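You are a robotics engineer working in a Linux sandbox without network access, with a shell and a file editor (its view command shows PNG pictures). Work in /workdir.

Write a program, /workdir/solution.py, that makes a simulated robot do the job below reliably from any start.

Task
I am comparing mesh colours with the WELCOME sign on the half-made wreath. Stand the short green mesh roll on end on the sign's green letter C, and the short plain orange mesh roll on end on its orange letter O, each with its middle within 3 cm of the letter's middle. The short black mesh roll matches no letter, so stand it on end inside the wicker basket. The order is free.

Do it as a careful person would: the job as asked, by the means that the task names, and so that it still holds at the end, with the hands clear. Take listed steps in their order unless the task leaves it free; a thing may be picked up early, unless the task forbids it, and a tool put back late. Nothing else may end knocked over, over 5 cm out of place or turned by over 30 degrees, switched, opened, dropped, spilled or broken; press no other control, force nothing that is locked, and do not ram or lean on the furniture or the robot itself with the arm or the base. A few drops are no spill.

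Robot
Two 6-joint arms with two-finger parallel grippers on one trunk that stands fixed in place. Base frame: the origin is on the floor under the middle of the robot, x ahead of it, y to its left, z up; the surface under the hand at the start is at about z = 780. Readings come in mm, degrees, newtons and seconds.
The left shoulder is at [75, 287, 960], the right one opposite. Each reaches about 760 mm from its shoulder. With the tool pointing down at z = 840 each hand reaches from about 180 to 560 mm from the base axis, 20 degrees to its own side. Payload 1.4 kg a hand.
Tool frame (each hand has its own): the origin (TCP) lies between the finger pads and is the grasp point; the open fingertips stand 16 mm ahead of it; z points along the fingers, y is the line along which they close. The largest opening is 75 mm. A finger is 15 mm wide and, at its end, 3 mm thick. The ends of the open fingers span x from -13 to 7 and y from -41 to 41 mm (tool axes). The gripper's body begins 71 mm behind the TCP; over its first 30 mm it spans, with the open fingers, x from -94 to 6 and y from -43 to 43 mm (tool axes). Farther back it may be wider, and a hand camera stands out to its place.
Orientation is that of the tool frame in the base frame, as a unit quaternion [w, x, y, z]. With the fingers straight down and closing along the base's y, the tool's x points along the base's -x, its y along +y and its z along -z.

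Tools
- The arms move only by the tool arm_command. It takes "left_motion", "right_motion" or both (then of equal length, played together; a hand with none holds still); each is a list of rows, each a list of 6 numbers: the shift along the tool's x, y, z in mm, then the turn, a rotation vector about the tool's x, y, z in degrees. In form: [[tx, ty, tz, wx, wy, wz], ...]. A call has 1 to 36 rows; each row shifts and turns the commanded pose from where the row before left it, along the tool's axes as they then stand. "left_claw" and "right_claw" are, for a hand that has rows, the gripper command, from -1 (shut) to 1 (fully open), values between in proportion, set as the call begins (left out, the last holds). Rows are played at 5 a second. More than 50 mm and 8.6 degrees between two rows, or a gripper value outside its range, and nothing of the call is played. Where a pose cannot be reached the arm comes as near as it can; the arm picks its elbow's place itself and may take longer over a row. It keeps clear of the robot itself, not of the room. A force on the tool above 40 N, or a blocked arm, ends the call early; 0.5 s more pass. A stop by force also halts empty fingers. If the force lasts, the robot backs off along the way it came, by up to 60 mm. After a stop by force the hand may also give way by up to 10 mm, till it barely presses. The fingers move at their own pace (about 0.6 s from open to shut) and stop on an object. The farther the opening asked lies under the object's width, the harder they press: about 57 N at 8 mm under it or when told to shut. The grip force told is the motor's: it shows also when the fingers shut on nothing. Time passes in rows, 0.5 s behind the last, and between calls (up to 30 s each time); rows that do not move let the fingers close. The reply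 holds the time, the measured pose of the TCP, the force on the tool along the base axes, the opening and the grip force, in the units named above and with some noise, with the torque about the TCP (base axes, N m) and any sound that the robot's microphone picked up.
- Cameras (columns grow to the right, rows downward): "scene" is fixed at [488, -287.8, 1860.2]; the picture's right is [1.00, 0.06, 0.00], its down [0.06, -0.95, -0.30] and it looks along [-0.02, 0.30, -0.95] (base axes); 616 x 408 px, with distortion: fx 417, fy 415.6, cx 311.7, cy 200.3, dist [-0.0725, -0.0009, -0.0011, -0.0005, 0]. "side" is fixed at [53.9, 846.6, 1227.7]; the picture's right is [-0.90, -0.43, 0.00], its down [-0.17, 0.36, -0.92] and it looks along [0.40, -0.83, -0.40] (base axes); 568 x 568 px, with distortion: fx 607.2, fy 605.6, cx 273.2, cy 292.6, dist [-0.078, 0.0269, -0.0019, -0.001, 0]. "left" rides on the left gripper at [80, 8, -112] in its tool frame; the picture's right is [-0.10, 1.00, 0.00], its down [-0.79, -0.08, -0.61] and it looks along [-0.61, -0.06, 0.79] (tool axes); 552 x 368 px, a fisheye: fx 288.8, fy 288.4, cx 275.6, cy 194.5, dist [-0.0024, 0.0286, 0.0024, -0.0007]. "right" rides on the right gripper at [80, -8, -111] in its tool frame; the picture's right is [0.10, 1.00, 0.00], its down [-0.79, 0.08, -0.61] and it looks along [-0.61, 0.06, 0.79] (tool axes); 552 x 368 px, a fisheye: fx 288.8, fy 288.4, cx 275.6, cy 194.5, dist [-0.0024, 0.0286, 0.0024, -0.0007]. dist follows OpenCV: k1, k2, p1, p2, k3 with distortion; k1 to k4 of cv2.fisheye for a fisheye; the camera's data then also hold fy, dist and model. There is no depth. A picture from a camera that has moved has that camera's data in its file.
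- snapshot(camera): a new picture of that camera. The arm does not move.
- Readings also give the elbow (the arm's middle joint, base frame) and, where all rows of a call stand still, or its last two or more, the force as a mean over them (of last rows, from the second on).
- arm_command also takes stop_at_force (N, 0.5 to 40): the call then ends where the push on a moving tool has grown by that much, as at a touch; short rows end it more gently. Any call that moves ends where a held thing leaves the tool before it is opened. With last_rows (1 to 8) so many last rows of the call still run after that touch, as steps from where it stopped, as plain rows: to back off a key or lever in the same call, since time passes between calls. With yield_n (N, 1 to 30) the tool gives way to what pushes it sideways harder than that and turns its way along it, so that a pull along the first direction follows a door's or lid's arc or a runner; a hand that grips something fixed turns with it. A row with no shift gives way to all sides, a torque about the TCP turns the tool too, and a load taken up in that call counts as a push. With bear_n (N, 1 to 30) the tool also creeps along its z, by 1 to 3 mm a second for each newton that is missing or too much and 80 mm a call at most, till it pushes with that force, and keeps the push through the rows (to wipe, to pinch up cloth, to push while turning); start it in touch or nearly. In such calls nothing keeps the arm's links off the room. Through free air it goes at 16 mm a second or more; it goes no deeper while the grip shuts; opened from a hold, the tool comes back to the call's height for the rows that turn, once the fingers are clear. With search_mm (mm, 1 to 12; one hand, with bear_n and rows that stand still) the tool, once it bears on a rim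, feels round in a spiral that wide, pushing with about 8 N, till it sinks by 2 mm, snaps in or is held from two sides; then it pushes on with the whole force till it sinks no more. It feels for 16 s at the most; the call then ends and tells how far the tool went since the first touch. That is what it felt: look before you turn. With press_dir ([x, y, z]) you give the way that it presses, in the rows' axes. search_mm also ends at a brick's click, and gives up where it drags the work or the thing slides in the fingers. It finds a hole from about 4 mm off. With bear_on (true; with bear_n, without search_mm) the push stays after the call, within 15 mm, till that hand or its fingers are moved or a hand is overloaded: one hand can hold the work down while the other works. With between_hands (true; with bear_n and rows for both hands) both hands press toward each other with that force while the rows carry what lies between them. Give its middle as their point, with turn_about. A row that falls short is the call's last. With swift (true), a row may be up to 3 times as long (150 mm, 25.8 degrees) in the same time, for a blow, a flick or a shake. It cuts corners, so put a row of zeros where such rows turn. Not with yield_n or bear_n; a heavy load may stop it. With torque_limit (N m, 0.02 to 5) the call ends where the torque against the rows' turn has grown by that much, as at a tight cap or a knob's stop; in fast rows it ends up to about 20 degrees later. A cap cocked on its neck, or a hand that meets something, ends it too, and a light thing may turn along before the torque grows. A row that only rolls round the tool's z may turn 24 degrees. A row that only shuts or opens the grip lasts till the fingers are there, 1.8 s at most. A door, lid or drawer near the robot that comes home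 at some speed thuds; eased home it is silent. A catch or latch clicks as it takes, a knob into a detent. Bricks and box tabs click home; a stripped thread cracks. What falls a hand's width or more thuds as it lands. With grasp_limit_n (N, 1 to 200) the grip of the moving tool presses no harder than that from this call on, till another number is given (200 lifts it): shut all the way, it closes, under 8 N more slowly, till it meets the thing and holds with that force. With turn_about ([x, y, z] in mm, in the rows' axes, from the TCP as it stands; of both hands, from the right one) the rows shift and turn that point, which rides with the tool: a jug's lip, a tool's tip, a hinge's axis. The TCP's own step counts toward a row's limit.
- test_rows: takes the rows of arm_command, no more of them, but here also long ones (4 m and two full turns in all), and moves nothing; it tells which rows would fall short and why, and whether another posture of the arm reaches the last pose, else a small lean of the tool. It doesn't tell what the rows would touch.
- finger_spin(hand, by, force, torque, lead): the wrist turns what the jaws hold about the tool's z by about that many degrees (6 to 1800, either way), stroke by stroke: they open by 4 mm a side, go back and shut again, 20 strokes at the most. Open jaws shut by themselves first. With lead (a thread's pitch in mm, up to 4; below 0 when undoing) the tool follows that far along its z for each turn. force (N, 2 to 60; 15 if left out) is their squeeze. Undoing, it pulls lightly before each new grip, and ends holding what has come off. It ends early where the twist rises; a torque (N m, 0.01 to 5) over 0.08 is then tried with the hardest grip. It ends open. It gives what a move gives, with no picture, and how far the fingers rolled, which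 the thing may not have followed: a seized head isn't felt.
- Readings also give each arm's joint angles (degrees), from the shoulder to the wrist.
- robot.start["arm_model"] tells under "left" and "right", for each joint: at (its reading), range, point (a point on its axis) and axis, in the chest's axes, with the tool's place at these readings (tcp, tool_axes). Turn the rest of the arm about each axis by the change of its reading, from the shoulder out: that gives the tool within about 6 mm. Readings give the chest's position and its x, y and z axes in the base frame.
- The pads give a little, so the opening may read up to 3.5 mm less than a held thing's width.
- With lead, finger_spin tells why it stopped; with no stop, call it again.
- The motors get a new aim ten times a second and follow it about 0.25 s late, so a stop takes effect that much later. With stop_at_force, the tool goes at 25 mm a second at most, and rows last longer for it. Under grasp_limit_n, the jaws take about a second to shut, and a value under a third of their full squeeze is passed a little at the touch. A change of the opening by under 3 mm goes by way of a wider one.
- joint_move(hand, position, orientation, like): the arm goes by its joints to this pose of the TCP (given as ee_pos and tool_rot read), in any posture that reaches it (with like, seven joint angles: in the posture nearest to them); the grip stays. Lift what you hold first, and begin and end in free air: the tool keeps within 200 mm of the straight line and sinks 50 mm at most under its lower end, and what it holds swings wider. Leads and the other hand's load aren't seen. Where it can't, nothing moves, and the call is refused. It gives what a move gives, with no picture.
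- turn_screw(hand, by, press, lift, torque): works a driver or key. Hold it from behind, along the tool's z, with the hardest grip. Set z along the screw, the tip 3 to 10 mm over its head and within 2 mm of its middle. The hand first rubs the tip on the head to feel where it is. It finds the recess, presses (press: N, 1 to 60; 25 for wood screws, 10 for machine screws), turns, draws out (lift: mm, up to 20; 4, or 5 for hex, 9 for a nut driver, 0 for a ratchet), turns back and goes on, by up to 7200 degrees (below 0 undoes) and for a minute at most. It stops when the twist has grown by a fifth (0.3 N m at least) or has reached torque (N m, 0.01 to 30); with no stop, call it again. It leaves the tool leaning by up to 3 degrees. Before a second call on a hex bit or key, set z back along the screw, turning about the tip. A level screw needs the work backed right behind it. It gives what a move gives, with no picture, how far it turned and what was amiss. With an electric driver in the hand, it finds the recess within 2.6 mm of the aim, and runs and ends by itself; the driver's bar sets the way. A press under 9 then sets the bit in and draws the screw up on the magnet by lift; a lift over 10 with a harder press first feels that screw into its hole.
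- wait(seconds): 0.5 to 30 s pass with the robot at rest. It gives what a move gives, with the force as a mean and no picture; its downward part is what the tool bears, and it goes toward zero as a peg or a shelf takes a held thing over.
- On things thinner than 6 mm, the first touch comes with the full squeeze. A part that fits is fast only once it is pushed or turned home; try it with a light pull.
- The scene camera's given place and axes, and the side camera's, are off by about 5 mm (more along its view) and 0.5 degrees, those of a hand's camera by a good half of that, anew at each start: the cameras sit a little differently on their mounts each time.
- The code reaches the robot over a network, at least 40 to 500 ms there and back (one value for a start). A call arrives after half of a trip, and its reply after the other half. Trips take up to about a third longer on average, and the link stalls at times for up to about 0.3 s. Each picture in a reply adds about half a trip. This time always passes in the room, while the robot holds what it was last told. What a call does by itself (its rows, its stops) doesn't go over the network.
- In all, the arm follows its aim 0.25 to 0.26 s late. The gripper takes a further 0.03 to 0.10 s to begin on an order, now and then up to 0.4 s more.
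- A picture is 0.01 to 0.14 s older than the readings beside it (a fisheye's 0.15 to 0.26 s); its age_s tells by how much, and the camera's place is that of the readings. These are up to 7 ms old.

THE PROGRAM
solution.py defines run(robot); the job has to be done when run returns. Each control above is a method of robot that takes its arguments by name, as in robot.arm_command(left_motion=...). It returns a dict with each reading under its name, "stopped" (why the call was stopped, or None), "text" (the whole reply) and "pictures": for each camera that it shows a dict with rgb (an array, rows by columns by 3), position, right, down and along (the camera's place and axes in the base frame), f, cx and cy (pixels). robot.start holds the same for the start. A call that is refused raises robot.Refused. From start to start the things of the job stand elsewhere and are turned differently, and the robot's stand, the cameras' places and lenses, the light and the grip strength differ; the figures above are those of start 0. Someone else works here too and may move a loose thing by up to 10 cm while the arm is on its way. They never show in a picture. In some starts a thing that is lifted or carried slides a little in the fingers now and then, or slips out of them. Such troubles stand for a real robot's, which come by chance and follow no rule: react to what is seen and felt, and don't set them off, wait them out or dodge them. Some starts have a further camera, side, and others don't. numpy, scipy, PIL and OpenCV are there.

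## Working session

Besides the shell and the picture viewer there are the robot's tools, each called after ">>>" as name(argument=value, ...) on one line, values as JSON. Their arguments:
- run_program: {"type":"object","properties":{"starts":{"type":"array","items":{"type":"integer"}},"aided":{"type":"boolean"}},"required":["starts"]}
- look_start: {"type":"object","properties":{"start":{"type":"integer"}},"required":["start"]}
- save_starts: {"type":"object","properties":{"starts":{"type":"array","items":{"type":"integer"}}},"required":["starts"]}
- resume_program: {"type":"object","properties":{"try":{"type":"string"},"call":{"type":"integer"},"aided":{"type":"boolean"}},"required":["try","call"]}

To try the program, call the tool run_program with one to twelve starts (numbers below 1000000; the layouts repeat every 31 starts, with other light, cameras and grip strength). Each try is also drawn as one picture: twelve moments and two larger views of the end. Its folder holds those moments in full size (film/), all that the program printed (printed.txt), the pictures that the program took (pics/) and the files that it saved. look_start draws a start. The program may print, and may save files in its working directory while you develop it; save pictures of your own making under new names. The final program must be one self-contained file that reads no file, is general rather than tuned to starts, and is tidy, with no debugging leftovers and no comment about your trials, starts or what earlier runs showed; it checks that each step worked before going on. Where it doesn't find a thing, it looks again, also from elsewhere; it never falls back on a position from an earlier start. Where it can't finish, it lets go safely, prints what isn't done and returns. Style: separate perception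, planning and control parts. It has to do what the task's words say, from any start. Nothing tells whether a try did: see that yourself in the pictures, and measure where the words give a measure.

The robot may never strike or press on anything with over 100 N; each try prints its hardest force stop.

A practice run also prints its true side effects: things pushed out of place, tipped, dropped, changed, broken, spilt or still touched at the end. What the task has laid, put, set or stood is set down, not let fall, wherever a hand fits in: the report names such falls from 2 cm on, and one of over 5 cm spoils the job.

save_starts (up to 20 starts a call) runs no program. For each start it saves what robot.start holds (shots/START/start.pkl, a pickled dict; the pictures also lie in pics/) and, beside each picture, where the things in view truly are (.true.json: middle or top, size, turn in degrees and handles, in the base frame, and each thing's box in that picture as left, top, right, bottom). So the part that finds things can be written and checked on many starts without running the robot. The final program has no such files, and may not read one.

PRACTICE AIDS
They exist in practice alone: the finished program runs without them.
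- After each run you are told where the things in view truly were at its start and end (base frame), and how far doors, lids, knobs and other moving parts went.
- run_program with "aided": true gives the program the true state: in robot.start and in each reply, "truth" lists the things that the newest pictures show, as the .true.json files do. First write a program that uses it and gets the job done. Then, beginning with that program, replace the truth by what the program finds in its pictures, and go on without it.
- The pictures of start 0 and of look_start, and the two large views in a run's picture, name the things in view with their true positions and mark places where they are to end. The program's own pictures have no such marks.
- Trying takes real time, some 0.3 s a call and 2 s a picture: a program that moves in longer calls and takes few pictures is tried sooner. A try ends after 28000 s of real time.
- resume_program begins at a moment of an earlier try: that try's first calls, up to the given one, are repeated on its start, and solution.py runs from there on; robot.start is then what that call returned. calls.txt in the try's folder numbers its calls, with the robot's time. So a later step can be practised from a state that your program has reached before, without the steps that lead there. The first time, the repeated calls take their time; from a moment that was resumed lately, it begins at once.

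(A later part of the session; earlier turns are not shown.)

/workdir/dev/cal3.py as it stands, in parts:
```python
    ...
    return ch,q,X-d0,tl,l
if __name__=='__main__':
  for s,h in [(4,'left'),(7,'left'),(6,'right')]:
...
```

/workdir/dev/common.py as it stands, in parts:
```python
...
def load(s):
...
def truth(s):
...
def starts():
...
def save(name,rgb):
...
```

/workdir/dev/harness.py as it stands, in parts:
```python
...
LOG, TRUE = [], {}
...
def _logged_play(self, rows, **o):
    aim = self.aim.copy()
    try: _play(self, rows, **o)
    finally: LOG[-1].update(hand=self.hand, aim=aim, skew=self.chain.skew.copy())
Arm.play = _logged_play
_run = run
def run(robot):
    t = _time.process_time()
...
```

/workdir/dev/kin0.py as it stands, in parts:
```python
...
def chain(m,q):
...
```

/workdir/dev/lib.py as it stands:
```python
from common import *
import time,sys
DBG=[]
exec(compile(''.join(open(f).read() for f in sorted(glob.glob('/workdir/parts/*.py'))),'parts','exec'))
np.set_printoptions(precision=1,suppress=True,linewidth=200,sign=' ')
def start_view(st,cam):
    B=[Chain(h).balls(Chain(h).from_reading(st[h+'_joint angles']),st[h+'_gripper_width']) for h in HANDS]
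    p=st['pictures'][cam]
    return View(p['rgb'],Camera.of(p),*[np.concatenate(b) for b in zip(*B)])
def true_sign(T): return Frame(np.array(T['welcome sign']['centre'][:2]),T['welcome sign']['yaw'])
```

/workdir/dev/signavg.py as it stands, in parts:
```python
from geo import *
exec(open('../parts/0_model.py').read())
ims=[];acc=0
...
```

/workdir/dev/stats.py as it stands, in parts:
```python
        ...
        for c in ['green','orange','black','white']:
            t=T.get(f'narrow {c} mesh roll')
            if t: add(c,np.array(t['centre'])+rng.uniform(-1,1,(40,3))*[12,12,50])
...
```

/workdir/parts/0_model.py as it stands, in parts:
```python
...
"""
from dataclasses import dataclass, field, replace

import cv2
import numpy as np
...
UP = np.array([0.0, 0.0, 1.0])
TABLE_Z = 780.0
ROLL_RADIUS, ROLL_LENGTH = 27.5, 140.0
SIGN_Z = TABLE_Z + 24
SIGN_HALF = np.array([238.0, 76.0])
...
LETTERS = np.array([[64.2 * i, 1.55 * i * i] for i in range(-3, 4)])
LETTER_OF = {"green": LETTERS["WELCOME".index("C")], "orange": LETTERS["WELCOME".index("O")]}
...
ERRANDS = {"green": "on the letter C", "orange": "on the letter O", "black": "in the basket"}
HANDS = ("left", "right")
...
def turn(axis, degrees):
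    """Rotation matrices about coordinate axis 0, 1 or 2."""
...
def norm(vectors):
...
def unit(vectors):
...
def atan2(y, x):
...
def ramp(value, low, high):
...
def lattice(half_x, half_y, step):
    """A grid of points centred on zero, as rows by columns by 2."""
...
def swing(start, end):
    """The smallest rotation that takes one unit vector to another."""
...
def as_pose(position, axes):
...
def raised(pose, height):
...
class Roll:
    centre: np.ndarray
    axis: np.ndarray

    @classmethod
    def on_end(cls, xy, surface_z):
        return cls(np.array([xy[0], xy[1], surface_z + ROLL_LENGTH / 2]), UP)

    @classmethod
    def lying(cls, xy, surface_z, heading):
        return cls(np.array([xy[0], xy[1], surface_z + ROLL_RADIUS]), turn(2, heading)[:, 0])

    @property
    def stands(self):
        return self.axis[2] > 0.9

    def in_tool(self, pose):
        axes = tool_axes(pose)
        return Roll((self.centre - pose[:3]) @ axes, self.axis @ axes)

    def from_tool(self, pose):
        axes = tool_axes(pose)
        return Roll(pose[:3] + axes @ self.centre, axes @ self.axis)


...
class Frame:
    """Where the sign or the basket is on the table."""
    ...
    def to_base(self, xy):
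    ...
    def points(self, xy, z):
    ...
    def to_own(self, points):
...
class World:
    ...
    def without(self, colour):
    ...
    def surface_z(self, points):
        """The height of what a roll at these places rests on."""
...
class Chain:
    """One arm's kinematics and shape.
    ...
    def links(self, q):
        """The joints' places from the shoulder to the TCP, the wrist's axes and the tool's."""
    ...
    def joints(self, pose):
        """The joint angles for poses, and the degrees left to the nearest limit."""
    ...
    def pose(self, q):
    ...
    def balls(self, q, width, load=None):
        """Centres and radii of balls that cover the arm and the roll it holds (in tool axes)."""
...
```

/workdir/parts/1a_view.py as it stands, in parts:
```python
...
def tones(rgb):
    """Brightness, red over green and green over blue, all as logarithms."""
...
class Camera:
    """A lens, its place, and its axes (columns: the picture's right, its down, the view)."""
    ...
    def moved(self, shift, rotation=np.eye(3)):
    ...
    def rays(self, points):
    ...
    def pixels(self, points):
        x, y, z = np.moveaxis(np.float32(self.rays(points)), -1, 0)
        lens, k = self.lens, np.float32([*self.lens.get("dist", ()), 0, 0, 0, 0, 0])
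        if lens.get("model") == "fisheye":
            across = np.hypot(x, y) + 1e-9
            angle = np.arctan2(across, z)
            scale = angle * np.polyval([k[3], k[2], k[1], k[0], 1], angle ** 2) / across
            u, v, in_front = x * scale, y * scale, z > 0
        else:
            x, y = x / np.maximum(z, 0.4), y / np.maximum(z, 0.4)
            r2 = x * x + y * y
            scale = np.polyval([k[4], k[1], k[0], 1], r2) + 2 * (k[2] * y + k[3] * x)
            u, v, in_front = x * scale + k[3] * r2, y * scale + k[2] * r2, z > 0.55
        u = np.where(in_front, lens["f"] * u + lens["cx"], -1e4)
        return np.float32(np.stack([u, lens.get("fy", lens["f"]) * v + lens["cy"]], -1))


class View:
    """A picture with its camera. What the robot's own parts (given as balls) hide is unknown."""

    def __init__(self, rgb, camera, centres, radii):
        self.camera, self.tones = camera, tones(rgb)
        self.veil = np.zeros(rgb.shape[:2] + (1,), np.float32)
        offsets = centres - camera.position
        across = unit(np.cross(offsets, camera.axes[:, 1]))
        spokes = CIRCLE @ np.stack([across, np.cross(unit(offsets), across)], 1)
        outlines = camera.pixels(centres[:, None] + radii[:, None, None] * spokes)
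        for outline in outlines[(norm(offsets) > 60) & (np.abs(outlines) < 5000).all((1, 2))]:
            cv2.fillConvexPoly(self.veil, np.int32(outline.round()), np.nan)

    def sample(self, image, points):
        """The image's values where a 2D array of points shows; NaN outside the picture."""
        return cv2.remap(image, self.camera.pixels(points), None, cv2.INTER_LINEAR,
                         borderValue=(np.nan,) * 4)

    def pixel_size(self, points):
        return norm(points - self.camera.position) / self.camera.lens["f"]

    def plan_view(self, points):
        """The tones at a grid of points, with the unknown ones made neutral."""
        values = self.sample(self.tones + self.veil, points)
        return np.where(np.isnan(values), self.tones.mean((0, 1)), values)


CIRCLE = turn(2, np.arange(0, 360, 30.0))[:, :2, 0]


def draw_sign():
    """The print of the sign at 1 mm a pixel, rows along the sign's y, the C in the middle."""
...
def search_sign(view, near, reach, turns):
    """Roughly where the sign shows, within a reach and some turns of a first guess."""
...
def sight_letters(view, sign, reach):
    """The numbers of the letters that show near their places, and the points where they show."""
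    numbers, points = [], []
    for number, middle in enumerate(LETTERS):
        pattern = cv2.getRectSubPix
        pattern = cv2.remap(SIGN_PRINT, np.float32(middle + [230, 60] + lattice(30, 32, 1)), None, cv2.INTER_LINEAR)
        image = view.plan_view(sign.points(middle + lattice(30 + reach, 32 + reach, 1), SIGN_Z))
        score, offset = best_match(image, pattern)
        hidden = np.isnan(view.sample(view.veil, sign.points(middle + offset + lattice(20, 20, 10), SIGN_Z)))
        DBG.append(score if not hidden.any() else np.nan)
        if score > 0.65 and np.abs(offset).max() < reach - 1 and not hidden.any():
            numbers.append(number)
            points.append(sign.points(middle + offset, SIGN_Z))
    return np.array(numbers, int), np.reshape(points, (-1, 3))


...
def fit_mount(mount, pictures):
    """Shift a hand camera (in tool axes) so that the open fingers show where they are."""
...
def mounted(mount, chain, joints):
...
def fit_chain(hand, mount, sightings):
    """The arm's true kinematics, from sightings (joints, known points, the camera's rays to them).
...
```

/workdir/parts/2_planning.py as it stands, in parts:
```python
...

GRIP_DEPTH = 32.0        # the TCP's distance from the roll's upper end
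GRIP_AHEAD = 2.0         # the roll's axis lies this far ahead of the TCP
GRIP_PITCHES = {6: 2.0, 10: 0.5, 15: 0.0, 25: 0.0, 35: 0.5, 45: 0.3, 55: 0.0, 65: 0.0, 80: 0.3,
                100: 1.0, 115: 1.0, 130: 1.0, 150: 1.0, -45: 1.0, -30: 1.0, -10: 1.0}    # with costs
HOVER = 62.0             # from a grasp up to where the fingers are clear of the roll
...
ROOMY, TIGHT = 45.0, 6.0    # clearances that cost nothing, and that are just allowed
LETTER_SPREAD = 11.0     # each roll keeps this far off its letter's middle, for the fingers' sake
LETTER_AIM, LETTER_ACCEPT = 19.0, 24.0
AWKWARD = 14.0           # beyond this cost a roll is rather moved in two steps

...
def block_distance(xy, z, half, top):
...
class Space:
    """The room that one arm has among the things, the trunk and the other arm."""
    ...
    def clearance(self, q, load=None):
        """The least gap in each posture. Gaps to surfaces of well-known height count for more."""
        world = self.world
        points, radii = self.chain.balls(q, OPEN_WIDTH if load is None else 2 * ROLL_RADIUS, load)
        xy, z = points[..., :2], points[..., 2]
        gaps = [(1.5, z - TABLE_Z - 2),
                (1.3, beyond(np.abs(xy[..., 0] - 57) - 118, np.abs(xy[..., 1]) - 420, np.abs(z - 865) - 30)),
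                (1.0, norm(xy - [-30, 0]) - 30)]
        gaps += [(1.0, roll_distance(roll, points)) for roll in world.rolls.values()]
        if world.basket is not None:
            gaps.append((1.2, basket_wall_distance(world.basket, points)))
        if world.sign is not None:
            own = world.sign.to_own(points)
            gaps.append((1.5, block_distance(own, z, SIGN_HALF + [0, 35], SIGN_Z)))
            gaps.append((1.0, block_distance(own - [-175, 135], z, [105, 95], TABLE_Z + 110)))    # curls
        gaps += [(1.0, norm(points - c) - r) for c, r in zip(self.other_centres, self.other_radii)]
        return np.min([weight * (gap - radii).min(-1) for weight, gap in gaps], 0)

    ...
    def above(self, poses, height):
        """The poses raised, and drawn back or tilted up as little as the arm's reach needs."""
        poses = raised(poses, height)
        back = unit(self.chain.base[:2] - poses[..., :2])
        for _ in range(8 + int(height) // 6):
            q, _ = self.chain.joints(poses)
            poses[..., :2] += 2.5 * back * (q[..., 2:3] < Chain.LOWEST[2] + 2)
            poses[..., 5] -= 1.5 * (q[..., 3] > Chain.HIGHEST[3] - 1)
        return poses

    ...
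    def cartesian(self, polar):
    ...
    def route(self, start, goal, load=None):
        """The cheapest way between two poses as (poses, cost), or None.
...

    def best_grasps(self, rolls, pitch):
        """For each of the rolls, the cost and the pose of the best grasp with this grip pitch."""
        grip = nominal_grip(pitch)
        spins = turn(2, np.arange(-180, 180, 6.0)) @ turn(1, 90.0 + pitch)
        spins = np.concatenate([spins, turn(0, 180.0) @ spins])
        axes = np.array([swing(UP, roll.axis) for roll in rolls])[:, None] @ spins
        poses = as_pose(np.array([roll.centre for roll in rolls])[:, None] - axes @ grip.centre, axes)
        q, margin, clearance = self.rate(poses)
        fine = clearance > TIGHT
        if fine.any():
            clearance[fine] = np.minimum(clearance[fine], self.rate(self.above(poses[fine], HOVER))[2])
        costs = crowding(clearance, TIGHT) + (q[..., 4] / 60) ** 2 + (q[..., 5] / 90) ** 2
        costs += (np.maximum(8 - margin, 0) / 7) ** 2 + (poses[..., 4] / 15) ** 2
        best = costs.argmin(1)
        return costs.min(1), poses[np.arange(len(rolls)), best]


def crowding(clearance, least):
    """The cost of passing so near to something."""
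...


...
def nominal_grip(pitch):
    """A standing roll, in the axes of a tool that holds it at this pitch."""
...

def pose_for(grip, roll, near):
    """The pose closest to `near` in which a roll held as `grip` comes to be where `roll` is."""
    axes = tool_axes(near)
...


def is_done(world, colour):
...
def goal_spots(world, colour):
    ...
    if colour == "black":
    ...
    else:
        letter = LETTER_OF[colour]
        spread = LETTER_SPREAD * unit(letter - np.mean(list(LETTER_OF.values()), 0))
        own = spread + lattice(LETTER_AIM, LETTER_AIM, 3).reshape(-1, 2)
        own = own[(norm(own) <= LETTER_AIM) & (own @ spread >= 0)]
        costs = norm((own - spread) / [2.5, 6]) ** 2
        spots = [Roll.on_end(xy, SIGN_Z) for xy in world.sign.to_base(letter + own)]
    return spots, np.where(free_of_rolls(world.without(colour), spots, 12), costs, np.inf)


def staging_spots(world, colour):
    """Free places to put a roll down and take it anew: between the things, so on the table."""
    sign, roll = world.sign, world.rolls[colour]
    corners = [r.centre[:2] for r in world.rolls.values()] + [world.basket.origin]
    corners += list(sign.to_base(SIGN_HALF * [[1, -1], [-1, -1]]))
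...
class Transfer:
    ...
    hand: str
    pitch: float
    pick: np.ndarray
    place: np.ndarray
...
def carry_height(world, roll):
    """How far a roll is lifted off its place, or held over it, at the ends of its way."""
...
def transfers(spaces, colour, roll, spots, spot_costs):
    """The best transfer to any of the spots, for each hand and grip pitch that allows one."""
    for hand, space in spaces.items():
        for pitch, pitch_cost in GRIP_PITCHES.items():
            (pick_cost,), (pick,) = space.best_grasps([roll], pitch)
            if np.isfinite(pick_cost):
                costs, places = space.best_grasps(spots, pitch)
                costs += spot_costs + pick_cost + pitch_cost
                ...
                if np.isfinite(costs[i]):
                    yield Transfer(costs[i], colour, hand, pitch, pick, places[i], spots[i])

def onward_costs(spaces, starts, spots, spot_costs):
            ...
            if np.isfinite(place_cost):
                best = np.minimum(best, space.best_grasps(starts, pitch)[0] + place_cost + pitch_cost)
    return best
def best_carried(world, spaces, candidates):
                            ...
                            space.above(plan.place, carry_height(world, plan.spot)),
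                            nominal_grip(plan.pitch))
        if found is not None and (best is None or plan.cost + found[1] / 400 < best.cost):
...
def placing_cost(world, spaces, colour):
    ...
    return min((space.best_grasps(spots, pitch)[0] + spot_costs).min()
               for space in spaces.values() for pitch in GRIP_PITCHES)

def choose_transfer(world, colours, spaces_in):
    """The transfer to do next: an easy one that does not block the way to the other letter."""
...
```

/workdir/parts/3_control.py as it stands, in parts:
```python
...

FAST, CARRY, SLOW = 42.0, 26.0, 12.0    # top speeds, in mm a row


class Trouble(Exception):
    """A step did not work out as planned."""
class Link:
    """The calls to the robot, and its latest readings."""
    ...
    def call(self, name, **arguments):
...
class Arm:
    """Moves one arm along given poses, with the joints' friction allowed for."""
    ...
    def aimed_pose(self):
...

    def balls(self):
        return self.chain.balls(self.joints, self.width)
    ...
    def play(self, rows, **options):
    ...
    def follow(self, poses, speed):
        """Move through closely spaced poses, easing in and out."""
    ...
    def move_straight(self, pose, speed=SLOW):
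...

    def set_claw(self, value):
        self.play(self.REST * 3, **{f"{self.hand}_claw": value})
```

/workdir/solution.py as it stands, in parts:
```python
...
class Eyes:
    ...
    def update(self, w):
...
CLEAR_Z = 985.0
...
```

```bash
cd /workdir/dev && cat > calposes.py <<'E'
from lib import *
st=load(0);h='left';p=st['pictures'][h];R=Rotation.from_quat(np.roll(st[h+'_tool_rot'],-1)).as_matrix()
mount=Camera.of(p).moved(-R.T@st[h+'_ee_pos'],R.T);ch=Chain(h)
S=Space(ch,World(),Chain('right').balls(np.array([-40.,-30,105,72,0,0]),75))
usual=np.array([0.6,0.25,0.25,2.5,2,2,15,15,4,1.2,1.2,1.2,.3,.3,.3])
q0=np.array([0,0,90,45,0,0.]);veil=View(p['rgb'],mounted(mount,ch,q0),*ch.balls(q0,75)).veil
im=p['rgb'].copy();im[np.isnan(veil[...,0])]//=2;im[np.isnan(veil[...,0]),2]+=90;save('a.png',im)
signs=[Frame(np.array(o,float),y) for o,y in [((763,72),-84),((813,222),-84),((713,22),-84),((802,135),-51),((763,-128),-84)]]
def cam(x,q):
    m=Camera(mount.lens,mount.position+x[9:12],mount.axes).moved(0,Rotation.from_rotvec(x[12:],degrees=True).as_matrix())
    return mounted(m,Chain(h,x[:6],x[6:9]),q)
def info(row,sg):
    b=atan2(*(sg.origin-ch.base[:2])[::-1]);pose=S.cartesian(np.array(row,float)+[0,b,0,0,0,0]);q,m=ch.joints(pose)
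    c,r=ch.balls(q,75)
    if m<6 or (c[:,2]-r)[:26].min()<975: return None
    P=sg.points(LETTERS[1:],SIGN_Z);PP=sg.points(LETTERS[1:,None]+lattice(22,22,11).reshape(-1,2),SIGN_Z)
    ok=~np.isnan(cv2.remap(veil,cam(0*usual,q).pixels(PP),None,1,borderValue=np.nan)).any(1);P=P[ok]
    if len(P)<3: return np.zeros((15,15)),len(P)
    J=np.array([np.degrees(cam(d*.01,q).rays(P)-cam(0*d,q).rays(P)).ravel()*100 for d in np.eye(15)]).T
    c0=cam(0*usual,q);N=np.eye(len(J))*0.2**2+(J[:,:6]*[.1,.1,.1,.25,.25,.25])@(J[:,:6]*[.1,.1,.1,.25,.25,.25]).T
    return J.T@np.linalg.solve(N,J),len(P)
def target(sg):
    b=atan2(*(sg.origin-ch.base[:2])[::-1]);q=ch.joints(S.cartesian(np.array([745,b,912,0,0,10.])))[0]
    return np.array([(Chain(h,d[:6]*.01,d[6:9]*.01).pose(q)-ch.pose(q))*100 for d in np.eye(15)]).T
G=[target(sg) for sg in signs]
def rate(I): return np.array([np.sqrt(np.diag(g@np.linalg.inv(sum(i[k][0] for i in I)+np.diag(usual**-2.))@g.T)) for k,g in enumerate(G)])
rng=np.random.default_rng(0);C=[]
while len(C)<400:
    row=[rng.choice([300,400,500,600,650]),rng.choice([-30,-15,0,15,30]),rng.choice([1020,1060,1120,1200]),rng.choice([-60,-40,-20,0,20,40,60]),rng.choice([-30,0,0,30]),rng.choice([35,45,55,65,75])]
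    I=[info(row,sg) for sg in signs]
    if all(i is not None for i in I) and min(i[1] for i in I[:4])>=5: C.append((row,I))
cost=lambda idx:((rate([C[i][1] for i in idx])[:4]*[1,1,1,0,3,3])**2).sum()
for n in (2,3,4):
    idx=list(range(n))
    for it in range(3):
        for k in range(n): idx[k]=min(range(len(C)),key=lambda i:cost(idx[:k]+[i]+idx[k+1:]))
    print(n,[(np.array(C[i][0]).tolist(),[x[1] for x in C[i][1]]) for i in idx]);print(rate([C[i][1] for i in idx]))
for rows in ([[330,30,1080,-45,0,55],[560,0,1060,0,0,62],[400,-25,1060,45,0,50]],[[330,30,1080,-45,0,55],[560,0,1060,0,0,62],[400,-25,1060,45,0,50],[480,0,1040,0,0,40]]):
    I=[[info(r,sg) for sg in signs] for r in rows];print([[i and i[1] for i in j] for j in I]);print(rate(I))
E
python3 calposes.py
```

```text
2 [([650, 15, 1020, -20, 30, 35], [5, 6, 5, 6, 6]), ([500, -30, 1020, 20, 0, 35], [6, 6, 5, 6, 6])]
[[ 3.8  3.2  2.7  0.5  0.4  0.5]
 [ 3.9  2.7  2.5  0.5  0.4  0.5]
 [ 3.9  3.1  2.8  0.5  0.5  0.5]
 [ 3.2  3.   2.8  0.4  0.5  0.4]
 [ 4.1  3.   2.9  0.4  0.5  0.5]]
3 [([650, 15, 1020, -20, 30, 35], [5, 6, 5, 6, 6]), ([500, -30, 1020, 20, 0, 35], [6, 6, 5, 6, 6]), ([400, 30, 1020, 20, -30, 75], [6, 6, 6, 6, 6])]
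[[ 3.1  2.5  2.4  0.4  0.4  0.4]
 [ 3.2  2.2  2.3  0.4  0.4  0.4]
 [ 3.1  2.5  2.5  0.4  0.4  0.4]
 [ 2.7  2.3  2.4  0.4  0.4  0.4]
 [ 3.3  2.6  2.5  0.4  0.4  0.4]]
4 [([650, 15, 1020, -20, 30, 35], [5, 6, 5, 6, 6]), ([600, -15, 1020, 40, -30, 55], [6, 6, 6, 6, 6]), ([400, -30, 1060, 20, 30, 55], [6, 6, 6, 6, 6]), ([400, 30, 1020, 20, -30, 75], [6, 6, 6, 6, 6])]
[[ 2.7  2.   2.1  0.4  0.4  0.4]
 [ 2.8  1.8  2.   0.4  0.4  0.4]
 [ 2.5  2.   2.1  0.4  0.4  0.4]
 [ 2.4  1.8  2.1  0.3  0.4  0.3]
 [ 2.9  2.2  2.2  0.4  0.4  0.4]]
[[6, 6, 6, 6, 6], [None, None, None, None, None], [6, 6, 6, 6, 6]]Traceback (most recent call last):
  File "/workdir/dev/calposes.py", line 39, in <module>
    I=[[info(r,sg) for sg in signs] for r in rows];print([[i and i[1] for i in j] for j in I]);print(rate(I))
                                                                                                     ~~~~^^^
  File "/workdir/dev/calposes.py", line 26, in rate
    def rate(I): return np.array([np.sqrt(np.diag(g@np.linalg.inv(sum(i[k][0] for i in I)+np.diag(usual**-2.))@g.T)) for k,g in enumerate(G)])
                                                                  ~~~^^^^^^^^^^^^^^^^^^^^
  File "/workdir/dev/calposes.py", line 26, in <genexpr>
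    def rate(I): return np.array([np.sqrt(np.diag(g@np.linalg.inv(sum(i[k][0] for i in I)+np.diag(usual**-2.))@g.T)) for k,g in enumerate(G)])
                                                                      ~~~~^^^
TypeError: 'NoneType' object is not subscriptable
```

View /workdir/out/a.png

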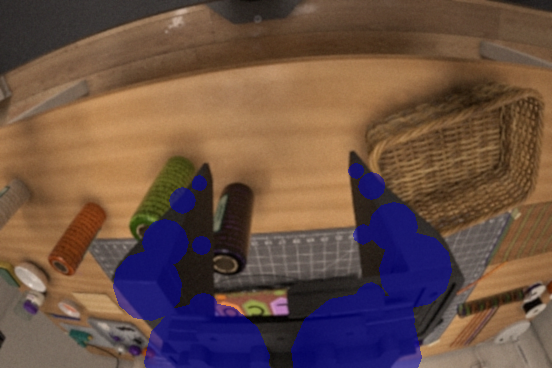

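```bash
cd /workdir && python3 - <<'E'
s=open('parts/0_model.py').read()
s+='''
    def hulls(self, q, width):
        """Sets of points whose convex hulls cover the arm, closely so at the fingers."""
        places, _, tool = self.links(q)
        finger = np.array([[9, -2, 19], [9, 5, 19], [-17, -3, 3], [-94, -3, -60], [8, 21, -50], [-20, 27, -72]])
        parts = [(finger + [0, width / 2, 0]) * [1, s, 1] for s in (-1, 1)]
        parts.append(np.array([[x, y, z] for x in (-94, 6) for y in (-45, 45) for z in (-68, -130)]))
        centres, radii = (part[2 * len(self.FINGER) + 4:] for part in self.balls(q, width))
        sphere = unit(np.indices((3, 3, 3)).reshape(3, -1).T - 1.0)
        return [places[-1] + part @ tool.T for part in parts] + [
            centre + 1.2 * radius * sphere for centre, radius in zip(centres, radii)]
'''
open('parts/0_model.py','w').write(s)
s=open('parts/1a_view.py').read()
a=s.index('class View:');b=s.index('    def sample(')
s=s[:a]+'''class View:
    """A picture with its camera. What the robot's own parts hide in it is unknown."""

    def __init__(self, rgb, camera, hulls):
        self.camera, self.tones = camera, tones(rgb)
        self.veil = np.zeros(rgb.shape[:2] + (1,), np.float32)
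        for pixels in map(camera.pixels, hulls):
            if np.abs(pixels).max() < 5000:
                cv2.fillConvexPoly(self.veil, cv2.convexHull(np.int32(pixels.round())), np.nan)

'''+s[b:]
s=s.replace('''CIRCLE = turn(2, np.arange(0, 360, 30.0))[:, :2, 0]


''','').replace("        pattern = cv2.getRectSubPix\n","").replace("y * scale, z > 0\n","y * scale, z > 0.1\n")
open('parts/1a_view.py','w').write(s)
s=open('dev/lib.py').read()
s=s.replace("Chain(h).balls(","Chain(h).hulls(").replace("*[np.concatenate(b) for b in zip(*B)]","B[0]+B[1]")
open('dev/lib.py','w').write(s)
s=open('dev/calposes.py').read().replace("*ch.balls(q0,75)","ch.hulls(q0,75)").split('for rows in')[0].replace("for n in (2,3,4)","for n in (3,4)").replace("[1020,1060,1120,1200]","[1030,1070,1120]")
open('dev/calposes.py','w').write(s)
E
cd dev; python3 calposes.py; cat > parkposes.py <<'E'
exec(open('calposes.py').read().split('signs=')[0])
W=[]
for s in starts():
    T=truth(s);P=[np.array(T[n]['centre'])+[0,0,60] for n in T if n.startswith('narrow')]+[np.array(T['basket']['top'])+[0,0,100]]
    W.append((np.array(P),true_sign(T).points(LETTERS[1:],SIGN_Z),np.array(load(s)['pictures']['scene']['position']),true_sign(T).points(LETTERS[3:5],SIGN_Z+140)))
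rng=np.random.default_rng(0);out=[]
while len(out)<1500:
    row=np.array([rng.uniform(150,450),rng.uniform(0,90),rng.uniform(1070,1250),rng.uniform(-120,-20),rng.uniform(-40,40),rng.uniform(40,90)]).round(-1)
    q,m=ch.joints(S.cartesian(row));c,r=ch.balls(q,75)
    if m<8 or (c[:,1]-r).min()<230 or S.clearance(q)<50: continue
    cm=mounted(mount,ch,q)
    def seen(k):
        P=np.vstack([w[k] for w in W]);P=np.array([P,P*[1,-1,1]])
        return (~np.isnan(cv2.remap(cv2.blur(veil,(1,1)),cm.pixels(P),None,1,borderValue=np.nan))*np.minimum(1,550/norm(P-cm.position))).max(0).mean()
    cc=np.vstack([c,c*[1,-1,1]]);rr=np.r_[r,r]+15;hid=0
    for P,L,o,_ in W:
        d=unit(np.vstack([P,L[2:4]])-o);hid+=(norm(np.cross(d[:,None],cc-o))<rr).any(1).sum()
    out.append((seen(0)+seen(3)/2-hid/100,row,q,seen(0),seen(1),seen(3),hid))
for o in sorted(out,key=lambda o:-o[0])[:8]: print(o[1],o[2],np.array(o[3:6])*100,o[6])
E
python3 parkposes.py
```

```text
3 [([600, -15, 1030, 40, -30, 45], [6, 6, 6, 6, 6]), ([500, 15, 1030, 20, -30, 65], [6, 6, 6, 6, 6]), ([400, -30, 1070, 20, 30, 55], [6, 6, 6, 6, 6])]
[[ 2.9  2.3  2.2  0.5  0.5  0.4]
 [ 3.1  2.3  2.2  0.5  0.5  0.4]
 [ 2.7  2.3  2.2  0.5  0.5  0.4]
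 [ 2.9  2.3  2.3  0.5  0.5  0.4]
 [ 3.3  2.6  2.4  0.5  0.5  0.4]]
4 [([600, -15, 1030, 40, -30, 45], [6, 6, 6, 6, 6]), ([650, 15, 1030, -20, 30, 35], [5, 6, 5, 6, 6]), ([400, 30, 1030, 20, -30, 75], [6, 6, 6, 6, 6]), ([400, -30, 1070, 20, 30, 55], [6, 6, 6, 6, 6])]
[[ 2.6  1.9  2.1  0.4  0.4  0.4]
 [ 2.8  1.8  2.   0.4  0.4  0.4]
 [ 2.4  1.9  2.1  0.4  0.4  0.4]
 [ 2.4  1.8  2.1  0.3  0.4  0.3]
 [ 2.8  2.1  2.2  0.4  0.4  0.4]]
[ 300.   20. 1080.  -70.   20.   40.] [ 39.1 -12.4 101.6  69.8 -49.7  88.8] [ 89.4  76.7  82.5] 6
[ 250.   10. 1130.  -60.   20.   50.] [ 22.4 -22.4  93.7  77.  -32.2  70.4] [ 85.7  72.7  80.7] 2
[ 230.   10. 1220.  -50.   40.   50.] [  5.6 -30.3  83.4  73.1  -6.6  57.3] [ 87.6  67.5  74.7] 1
[ 260.    0. 1130.  -40.    0.   40.] [ 19.1 -18.5  93.   74.  -41.1  47. ] [ 85.5  78.1  84.5] 6
[ 260.   10. 1240.  -50.   40.   50.] [  6.5 -22.   74.   74.3  -7.3  57.9] [ 87.   67.9  76. ] 4
[ 290.   10. 1110.  -50.   10.   40.] [ 26.2 -16.9  97.8  66.  -41.   58.2] [ 86.9  78.8  84.8] 10
[ 320.   20. 1100.  -50.   10.   40.] [ 34.2 -12.1  97.1  60.7 -39.9  56.1] [ 86.8  78.   77.9] 8
[ 310.   10. 1170.  -60.   30.   50.] [ 16.8 -15.2  83.9  68.9 -26.1  67.7] [ 86.6  70.2  83.8] 11
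```

View /workdir/out/a.png

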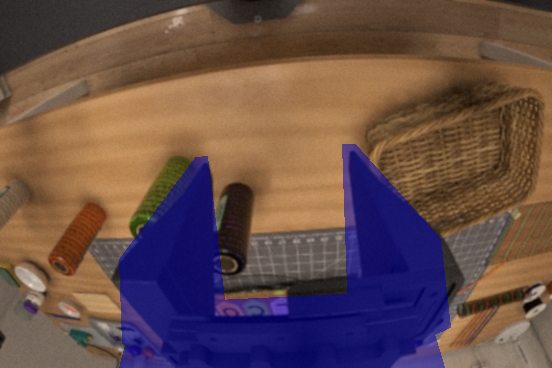

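```bash
cd /workdir && python3 - <<'E'
s=open('parts/2_planning.py').read()
s=s.replace("GRIP_DEPTH = 32.0 ","GRIP_DEPTH = 30.0 ").replace("GRIP_AHEAD = 2.0 ","GRIP_AHEAD = 5.0 ")
s=s.replace("LETTER_AIM, LETTER_ACCEPT = 19.0, 24.0","LETTER_AIM, LETTER_ACCEPT = 22.0, 26.0")
s=s.replace('''            gaps.append((1.5, block_distance(own, z, SIGN_HALF + [0, 35], SIGN_Z)))
''','''            gaps.append((1.5, block_distance(own, z, SIGN_HALF, SIGN_Z)))
            gaps.append((1.5, block_distance(own, z, [170, 112], SIGN_Z - 8)))    # wire frame
''')
s=s.replace("Chain.LOWEST[2] + 2)","Chain.LOWEST[2] + 0.5)")
a=s.index('    def best_grasps');b=s.index('def crowding')
s=s[:a]+'''    def best_grasps(self, rolls, grip):
        """For each of the rolls, the cost and the pose of the best way to hold it with this grip."""
        spins = turn(2, np.arange(-180, 180, 6.0)) @ swing(grip.axis, UP)
        spins = np.concatenate([spins, turn(0, 180.0) @ spins])
        axes = np.array([swing(UP, roll.axis) for roll in rolls])[:, None] @ spins
        poses = as_pose(np.array([roll.centre for roll in rolls])[:, None] - axes @ grip.centre, axes)
        q, _, clearance = self.rate(poses)
        fine = clearance > TIGHT
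        if fine.any():
            clearance[fine] = np.minimum(clearance[fine], self.rate(self.above(poses[fine], HOVER))[2])
        margins = np.minimum(q - Chain.LOWEST, Chain.HIGHEST - q)
        costs = crowding(clearance, TIGHT) + (q[..., 4] / 60) ** 2 + (q[..., 5] / 90) ** 2
        costs += (ramp(margins, 8, 0) ** 2).sum(-1) + (poses[..., 4] / 15) ** 2
        best = costs.argmin(1)
        return costs.min(1), poses[np.arange(len(rolls)), best]

    def look_pose(self, grasp):
        """A pose over a grasp, clear of all standing rolls, from which the hand sees the place."""
        pose = grasp.copy()
        pose[2], pose[5] = CLEAR_Z, np.clip(pose[5], 45, 90)
        return self.above(raised(pose, -150), 150)

    def sign_views(self, sign):
        """Poses from which the hand sees the sign, with the wrist turned in different ways."""
        side = self.chain.side
        polar = SIGN_VIEWS * [1, side, 1, side, side, 1]
        polar[:, 1] += atan2(*(sign.origin - self.chain.base[:2])[::-1])
        return self.cartesian(polar)


'''+s[b:]
s=s.replace("AWKWARD = 14.0 ",'''CLEAR_Z = TABLE_Z + 190  # with the TCP this high, a steep hand passes over everything
# Polar poses (see Space.polar) of the left hand, with the bearing counted from the sign's.
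SIGN_VIEWS = np.array([[400, 30, 1030, 20, -30, 75], [650, 15, 1030, -20, 30, 35],
                       [600, -15, 1030, 40, -30, 45], [400, -30, 1070, 20, 30, 55]], float)
AWKWARD = 14.0 ''')
s=s.replace("best_grasps([roll], pitch)","best_grasps([roll], grip)").replace("best_grasps(spots, pitch)","best_grasps(spots, grip)").replace("best_grasps(starts, pitch)","best_grasps(starts, grip)")
s=s.replace("for pitch, pitch_cost in GRIP_PITCHES.items():","for grip, grip_cost in GRIPS:").replace("pitch_cost","grip_cost").replace("for pitch in GRIP_PITCHES)","for grip, _ in GRIPS)")
s=s.replace("    pitch: float\n","    grip: Roll\n").replace("hand, pitch, pick,","hand, grip, pick,").replace("nominal_grip(plan.pitch)","plan.grip").replace("each hand and grip pitch","each hand and grip")
s=s.replace('''def pose_for(''','''GRIPS = [(nominal_grip(pitch), cost) for pitch, cost in GRIP_PITCHES.items()]


def pose_for(''')
a=s.index('        letter = LETTER_OF[colour]\n');b=s.index('    return spots, np.where(free_of_rolls')
s=s[:a]+'''        letter = LETTER_OF[colour]
        outward = np.sign(letter[0] - np.mean(list(LETTER_OF.values()), 0)[0])
        middle = world.sign.to_base(letter)
        inward = unit(min((Chain(hand).base[:2] - middle for hand in HANDS), key=norm))
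        spots, costs = [], []
        # A letter at the end of the arm's reach is met a little short, or with the foot first.
        for spread, short, tilt in product(LETTER_SPREAD - np.arange(0, 9, 4), range(0, 22, 3), (0, 2, 4, 6)):
            if np.hypot(spread, short) <= LETTER_AIM:
                axis = np.append(np.sin(np.radians(tilt)) * inward, np.cos(np.radians(tilt)))
                xy = world.sign.to_base(letter + [outward * spread, -short])
                spots.append(Roll.on_end(xy, SIGN_Z, axis))
                costs.append(((LETTER_SPREAD - spread) / 2.5) ** 2 + (short / 5) ** 2 + (tilt / 2.5) ** 2)
'''+s[b:]
open('parts/2_planning.py','w').write(s)
s=open('parts/0_model.py').read()
s=s.replace("import dataclass, field, replace\n","import dataclass, field, replace\nfrom itertools import product\n")
s=s.replace('''    def on_end(cls, xy, surface_z):
        return cls(np.array([xy[0], xy[1], surface_z + ROLL_LENGTH / 2]), UP)
''','''    def on_end(cls, xy, surface_z, axis=UP):
        foot = np.array([xy[0], xy[1], surface_z + ROLL_RADIUS * norm(axis[:2])])
        return cls(foot + axis * ROLL_LENGTH / 2, axis)
''').replace('''    def in_tool(self, pose):''','''    @property
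    def foot(self):
        return self.centre - np.copysign(ROLL_LENGTH / 2, self.axis[2]) * self.axis

    def in_tool(self, pose):''').replace("return self.axis[2] > 0.9","return abs(self.axis[2]) > 0.9")
open('parts/0_model.py','w').write(s)
s=open('parts/3_control.py').read()
a=s.index('    def set_claw')
s=s[:a]+'''    def reach(self, pose, speed=SLOW):
        """Move straight to a pose, and make up for where the soft joints come to rest."""
        self.move_straight(pose, speed)
        for _ in range(2):
            miss = pose[:3] - self.pose[:3]
            if not 3 < norm(miss) < 14:
                break
            self.move_straight(self.aimed_pose + np.append(0.8 * miss, np.zeros(3)))
        if norm(pose[:3] - self.pose[:3]) >= 14:
            raise Trouble(f"the {self.hand} hand did not get to its place")

    def touch_down(self, pose):
        """Lower what is held towards a pose until it bears the hand, then stop pressing."""
        for depth in range(0, 40, 6):
            self.move_straight(raised(pose, -depth))
            if self.pose[2] - self.aimed_pose[2] > BEARING_LAG:
                self.aim, self.direction = self.joints, np.zeros(6)
                self.play(self.rows([self.aim]))
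                return
        raise Trouble("nothing to stand the roll on was felt")

    def set_claw(self, value):
        self.play(self.REST * 3, **{f"{self.hand}_claw": value})
'''
s=s.replace("in mm a row\n","in mm a row\nBEARING_LAG = 12.0                      # a hand this far above its aim rests on something\n")
s=s.replace('''    def balls(self):''','''    @property
    def holds(self):
        return 2 * ROLL_RADIUS - 12 < self.width < 2 * ROLL_RADIUS + 8

    def balls(self):''')
open('parts/3_control.py','w').write(s)
E
cat > parts/1c_eyes.py <<'E'


# --------------------------------------------------------------------------------------
# Perception: the cameras together
# --------------------------------------------------------------------------------------

@dataclass
class Shot:
    """A picture, with each arm's joint angles and opening when it was taken."""
    name: str
    rgb: np.ndarray
    postures: dict


class Eyes:
    def __init__(self, link, arms):
        self.link, self.arms = link, arms
        # The hands' cameras are kept in tool axes, the fixed ones in the base frame.
        self.cameras = {name: Camera.of(picture) for name, picture in link.readings["pictures"].items()}
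        for hand in HANDS:
            back = Rotation.from_quat(np.roll(link.readings[f"{hand}_tool_rot"], -1)).as_matrix().T
            self.cameras[hand] = self.cameras[hand].moved(-back @ link.readings[f"{hand}_ee_pos"], back)
        self.fixed = [name for name in self.cameras if name not in HANDS]

    def shoot(self, *names):
        self.link.call("wait", seconds=0.5)
        postures = {hand: (arm.joints, arm.width) for hand, arm in self.arms.items()}
        return [Shot(name, self.link.call("snapshot", camera=name)["pictures"][name]["rgb"], postures)
                for name in names]

    def view(self, shot):
        camera = self.cameras[shot.name]
        if shot.name in HANDS:
            camera = mounted(camera, self.arms[shot.name].chain, shot.postures[shot.name][0])
        return View(shot.rgb, camera, [hull for hand, posture in shot.postures.items()
                                       for hull in self.arms[hand].chain.hulls(*posture)])

    def calibrate(self, arm, shots, sign):
        """Fit the arm's camera and kinematics to its pictures of the sign. Tells if that worked."""
        self.cameras[arm.hand] = fit_mount(self.cameras[arm.hand], [shot.rgb for shot in shots])
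        for first in (True, False, False):
            sightings = []
            for shot in shots:
                view = self.view(shot)
                near = search_sign(view, sign, 150, np.arange(-15, 16, 3.0)) if first else sign
                numbers, points = sight_letters(view, near, 20 if first else 12)
                if len(numbers) >= 3:
                    sightings.append((shot.postures[arm.hand][0], sign.points(LETTERS[numbers], SIGN_Z),
                                      view.camera.rays(points)))
            if len(sightings) < 2:
                return False
            arm.chain, misfit = fit_chain(arm.hand, self.cameras[arm.hand], sightings)
        return misfit < 0.7
E
cat > parts/4_job.py <<'E'


# --------------------------------------------------------------------------------------
# The job
# --------------------------------------------------------------------------------------

LOOKOUT = np.array([24.0, -22, 94, 76, -34, 68])    # the left arm's joints: out of the way, facing the table


class Job:
    def __init__(self, robot):
        self.link = Link(robot)
        self.arms = {hand: Arm(self.link, hand) for hand in HANDS}
        self.eyes = Eyes(self.link, self.arms)
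        self.world = World()

    def spaces(self, world):
        return {hand: Space(self.arms[hand].chain, world, self.arms[other].balls())
                for hand, other in (HANDS, HANDS[::-1])}

    def space(self, arm):
        return self.spaces(self.world)[arm.hand]

    def go(self, arm, goal, load=None):
        found = self.space(arm).route(arm.aimed_pose, goal, load)
        if found is None:
            raise Trouble(f"there is no free way for the {arm.hand} arm")
        arm.follow(found[0], FAST if load is None else CARRY)

    def rise(self, arm, height):
        arm.move_straight(self.space(arm).above(arm.aimed_pose, height))

    def withdraw(self, arm):
        side = arm.chain.side
        lookout = LOOKOUT * [side, 1, 1, 1, side, side]
        if np.abs(arm.joints - lookout).max() < 3:
            return
        if arm.aimed_pose[2] < CLEAR_Z - 25:
            self.rise(arm, CLEAR_Z - arm.aimed_pose[2])
        arm.move_straight(arm.chain.pose(np.clip(arm.aim, Chain.LOWEST + 1, Chain.HIGHEST - 1)))
        self.go(arm, arm.chain.pose(lookout))

    def calibrate(self, arm):
        shots = []
        for pose in self.space(arm).sign_views(self.world.sign):
            try:
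                self.go(arm, pose)
            except Trouble as trouble:
                print(trouble)
            else:
                shots += self.eyes.shoot(arm.hand)
        self.withdraw(arm)
        print('calibrated', self.eyes.calibrate(arm, shots, self.world.sign), arm.chain.offsets, arm.chain.base, self.eyes.cameras[arm.hand].position)

    def pick(self, arm, plan):
        """Take hold of the roll, looking at it anew at each stage of the approach, and lift it."""
        grasp = plan.pick
        self.go(arm, self.space(arm).look_pose(grasp))
        for height in (HOVER, 0):
            grasp = pose_for(plan.grip, self.confirm(arm, plan.colour), grasp)
            arm.reach(self.space(arm).above(grasp, HOVER), CARRY)
        arm.reach(grasp)
        self.confirm(arm, plan.colour)
        arm.set_claw(-1)
        if not arm.holds:
            raise Trouble(f"the fingers did not close on the {plan.colour} roll")
        self.rise(arm, carry_height(self.world, self.world.rolls.pop(plan.colour)))

    def confirm(self, arm, colour):
        expected = self.world.rolls[colour]
        seen = self.eyes.close_up(arm, colour, expected)
        if seen is None or norm(seen.centre - expected.centre) > 20:
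            raise Trouble(f"the {colour} roll is not where it was")
        self.world.rolls[colour] = seen
        return seen

    def grip(self, arm, colour, expected):
        seen = self.eyes.close_up(arm, colour, expected.from_tool(arm.pose))
        print('grip', seen.in_tool(arm.pose).centre - expected.centre)
        return expected

    def deliver(self, arm, plan):
        grip = self.grip(arm, plan.colour, plan.grip)
        self.go(arm, self.space(arm).above(plan.place, carry_height(self.world, plan.spot)), grip)
        self.eyes.shoot(*[name for name in self.eyes.cameras if name != arm.hand])
        self.grip(arm, plan.colour, grip)
        arm.reach(raised(plan.place, 12))
        arm.touch_down(raised(arm.aimed_pose, -12))
        print('touch', arm.pose - plan.place)
        self.grip(arm, plan.colour, grip)
        arm.set_claw(1)
        self.world.rolls[plan.colour] = plan.spot
        self.rise(arm, HOVER + 8)
        print('placed', self.confirm(arm, plan.colour).foot - plan.spot.foot)

    def run(self):
        self.eyes.survey(self.world, [])
        for arm in self.arms.values():
            self.withdraw(arm)
        for arm in self.arms.values():
            self.calibrate(arm)
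        for _ in range(8):
            for arm in self.arms.values():
                self.withdraw(arm)
            self.eyes.survey(self.world, self.eyes.shoot(*self.eyes.cameras))
            todo = [colour for colour in ERRANDS if not is_done(self.world, colour)]
            plan = choose_transfer(self.world, todo, self.spaces)
            if plan is None:
                break
            print(plan.colour, plan.hand, round(plan.cost, 1), plan.pick, plan.place, self.world.sign.to_own(plan.spot.foot))
            arm = self.arms[plan.hand]
            try:
                self.pick(arm, plan)
                self.deliver(arm, plan)
            except Trouble as trouble:
                print('TROUBLE', trouble)
                arm.set_claw(1)
                self.rise(arm, HOVER)
        print('left to do', todo)


def run(robot):
    Job(robot).run()
E
cat > dev/truth_eyes.py <<'E'


def _true_roll(c):
    t = TRUE.get(f'narrow {c} mesh roll')
    if t and t['tilt'] > 25: print('lying', t)
    return t and Roll(np.array(t['centre']), UP if t['tilt'] < 25 or t['tilt'] > 155 else turn(2, t['yaw'])[:, 0])
def _survey(self, w, shots):
    T = TRUE
    w.sign = Frame(np.array(T['welcome sign']['centre'][:2]), T['welcome sign']['yaw'] - 0.4)
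    w.sign.origin = w.sign.to_base(np.array([0.5, 1]))
    w.basket = Frame(np.array(T['basket']['top'][:2]), T['basket']['yaw'])
    for c in ['green', 'orange', 'black', 'white']:
        if _true_roll(c): w.rolls[c] = _true_roll(c)
def _close_up(self, arm, colour, guess):
    self.shoot(arm.hand)
    LOG[-1].update(colour=colour, guess=(guess.centre, guess.axis))
    return _true_roll(colour)
Eyes.survey, Eyes.close_up = _survey, _close_up
E
python3 - <<'E'
s=open('/workdir/dev/harness.py').read()
s=s.replace(", skew=self.chain.skew.copy()","")
s=s.replace("_run = run\n",'''import sys as _sys
_shoot = Eyes.shoot
def _logged_shoot(self, *names):
    n = len(LOG); shots = _shoot(self, *names)
    f = _sys._getframe(1); stack = []
    while f and f.f_code.co_name != 'run': stack.append(f.f_code.co_name); f = f.f_back
    for r in LOG[n + 1:]:
        r.update(tag='/'.join(stack[::-1]), group=n, chains={h: (a.chain.offsets, a.chain.base - a.as_read.base) for h, a in self.arms.items()},
                 cams={k: (c.position, c.axes) for k, c in self.cameras.items()})
    return shots
Eyes.shoot = _logged_shoot
_run = run
''')
open('/workdir/dev/harness.py','w').write(s)
E
cat > dev/plan_test.py <<'E'
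from lib import *
np.set_printoptions(precision=0,sign='-')
def world_of(s):
    T=truth(s)
    w=World(true_sign(T),Frame(np.array(T['basket']['top'][:2]),T['basket']['yaw']))
    for c in ['green','orange','black','white']:
        t=T.get(f'narrow {c} mesh roll')
        if t: w.rolls[c]=Roll(np.array(t['centre']),UP)
    return w
if __name__=='__main__':
  j4=float(sys.argv[1])
  ch={h:Chain(h,np.array([0,0,0,j4,0,0]),np.array([4.1*j4,0,-.8*j4])) for h in HANDS}
  park={h:LOOKOUT*[ch[h].side,1,1,1,ch[h].side,ch[h].side] for h in HANDS}
  sp=lambda w:{h:Space(ch[h],w,ch[g].balls(park[g],75)) for h,g in (HANDS,HANDS[::-1])}
  for s in (map(int,sys.argv[2:]) if sys.argv[2:] else range(31)):
    w=world_of(s);o=f'{s:2d} ';t0=time.time()
    for k in range(6):
        todo=[c for c in ERRANDS if not is_done(w,c)]
        if not todo: break
        p=choose_transfer(w,todo,sp)
        if not p: o+=' NONE';break
        S=sp(w)[p.hand];ok=S.route(S.chain.pose(park[p.hand]),S.look_pose(p.pick)) is not None
        S=sp(w.without(p.colour))[p.hand]
        q,m,cl=S.rate(np.array([p.pick,p.place]))
        way,_=S.route(S.above(p.pick,32),S.above(p.place,carry_height(w,p.spot)),p.grip)
        w.rolls[p.colour]=Roll.on_end(p.spot.foot,w.surface_z(p.spot.foot))
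        e=w.sign.to_own(p.spot.foot)-LETTER_OF[p.colour] if p.colour!='black' else w.basket.to_own(p.spot.centre)
        o+=f"| {p.colour[0]}{p.hand[0]}{'' if ok else ' NOWAY'} p{p.pick[5]:.0f}>{p.place[5]:.0f} c{p.cost:.0f} cl{cl} e{e} w{S.rate(way,p.grip)[2].min():.0f} z{way[:,2].max():.0f}"
    print(o.replace('.',''),'%.0fs'%(time.time()-t0),flush=True)
E
cd dev; (python3 plan_test.py 0 0 1 2 7 9 29 > /tmp/a.txt &  python3 plan_test.py -4 0 1 2 7 9 29 > /tmp/b.txt; wait); cat /tmp/a.txt /tmp/b.txt
```

```text
 0 | or p15>15 c1 cl[51 73] e[11 -0] w39 z946| bl p80>80 c5 cl[39 77] e[0 0] w38 z1012| gl p10>8 c8 cl[33 30] e[-11  -6] w30 z947 11s
 1 | bl p55>55 c3 cl[52 56] e[0 0] w37 z1012| or p10>8 c6 cl[33 51] e[11 -0] w34 z947| gr p10>8 c12 cl[33 13] e[-11   0] w23 z947 9s
 2 | bl p80>80 c4 cl[57 55] e[0 0] w38 z1035| ol p10>6 c6 cl[33 38] e[11 -3] w44 z947| gl p15>13 c5 cl[51 30] e[-11   0] w30 z947 11s
 7 | or p15>13 c4 cl[51 69] e[11 -0] w43 z947| bl p65>65 c3 cl[35 84] e[0 0] w38 z1012| gl p15>13 c4 cl[51 29] e[-11  -3] w31 z947 9s
 9 | gr p10>8 c4 cl[34 34] e[-11  -3] w41 z947| or p15>15 c2 cl[50 40] e[11  0] w31 z946| bl p45>45 c3 cl[73 58] e[0 0] w41 z1036 10s
29 | bl p65>65 c3 cl[73 56] e[0 0] w34 z1035| ol p10>6 c6 cl[33 43] e[11 -3] w45 z947| gl p10>8 c7 cl[33 20] e[-11  -3] w27 z947 7s
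 0 | bl p55>55 c5 cl[39 76] e[0 0] w45 z1024| gr p10>8 c5 cl[33 52] e[-11  -6] w43 z947| or p10>8 c9 cl[33 18] e[11 -3] w26 z947 10s
 1 | bl p55>55 c3 cl[47 56] e[0 0] w33 z1012| gr p80>80 c13 cl[51 59] e[-202 -388] w45 z922| gr p10>6 c7 cl[33 53] e[-11  -6] w35 z947| or p10>6 c18 cl[33 13] e[11 -6] w23 z947 17s
 2 | bl p65>65 c4 cl[43 55] e[0 0] w28 z1012| gl p15>13 c3 cl[51 36] e[-11   0] w44 z947| or p10>6 c22 cl[33 21] e[ 11 -15] w28 z948 17s
 7 | bl p65>65 c3 cl[35 84] e[0 0] w38 z1012| or p10>8 c5 cl[33 51] e[11 -3] w43 z947| gl p10>8 c7 cl[33 24] e[-11  -3] w30 z947 8s
 9 | bl p25>25 c3 cl[73 34] e[0 0] w38 z1036| gr p10>4 c12 cl[34 26] e[-11  -6] w43 z948| or p15>15 c2 cl[51 39] e[11  0] w32 z946 12s
29 | bl p55>55 c3 cl[43 56] e[0 0] w33 z1035| gl p10>8 c4 cl[33 43] e[-11  -6] w40 z947| ol p10>4 c28 cl[33 11] e[ 11 -15] w21 z948 11s
```

```bash
cd /workdir && cat parts/*.py dev/truth_eyes.py dev/harness.py > solution.py && echo "DBG=[]" >> solution.py && python3 -c "import solution"
```

```text
(no output)
```

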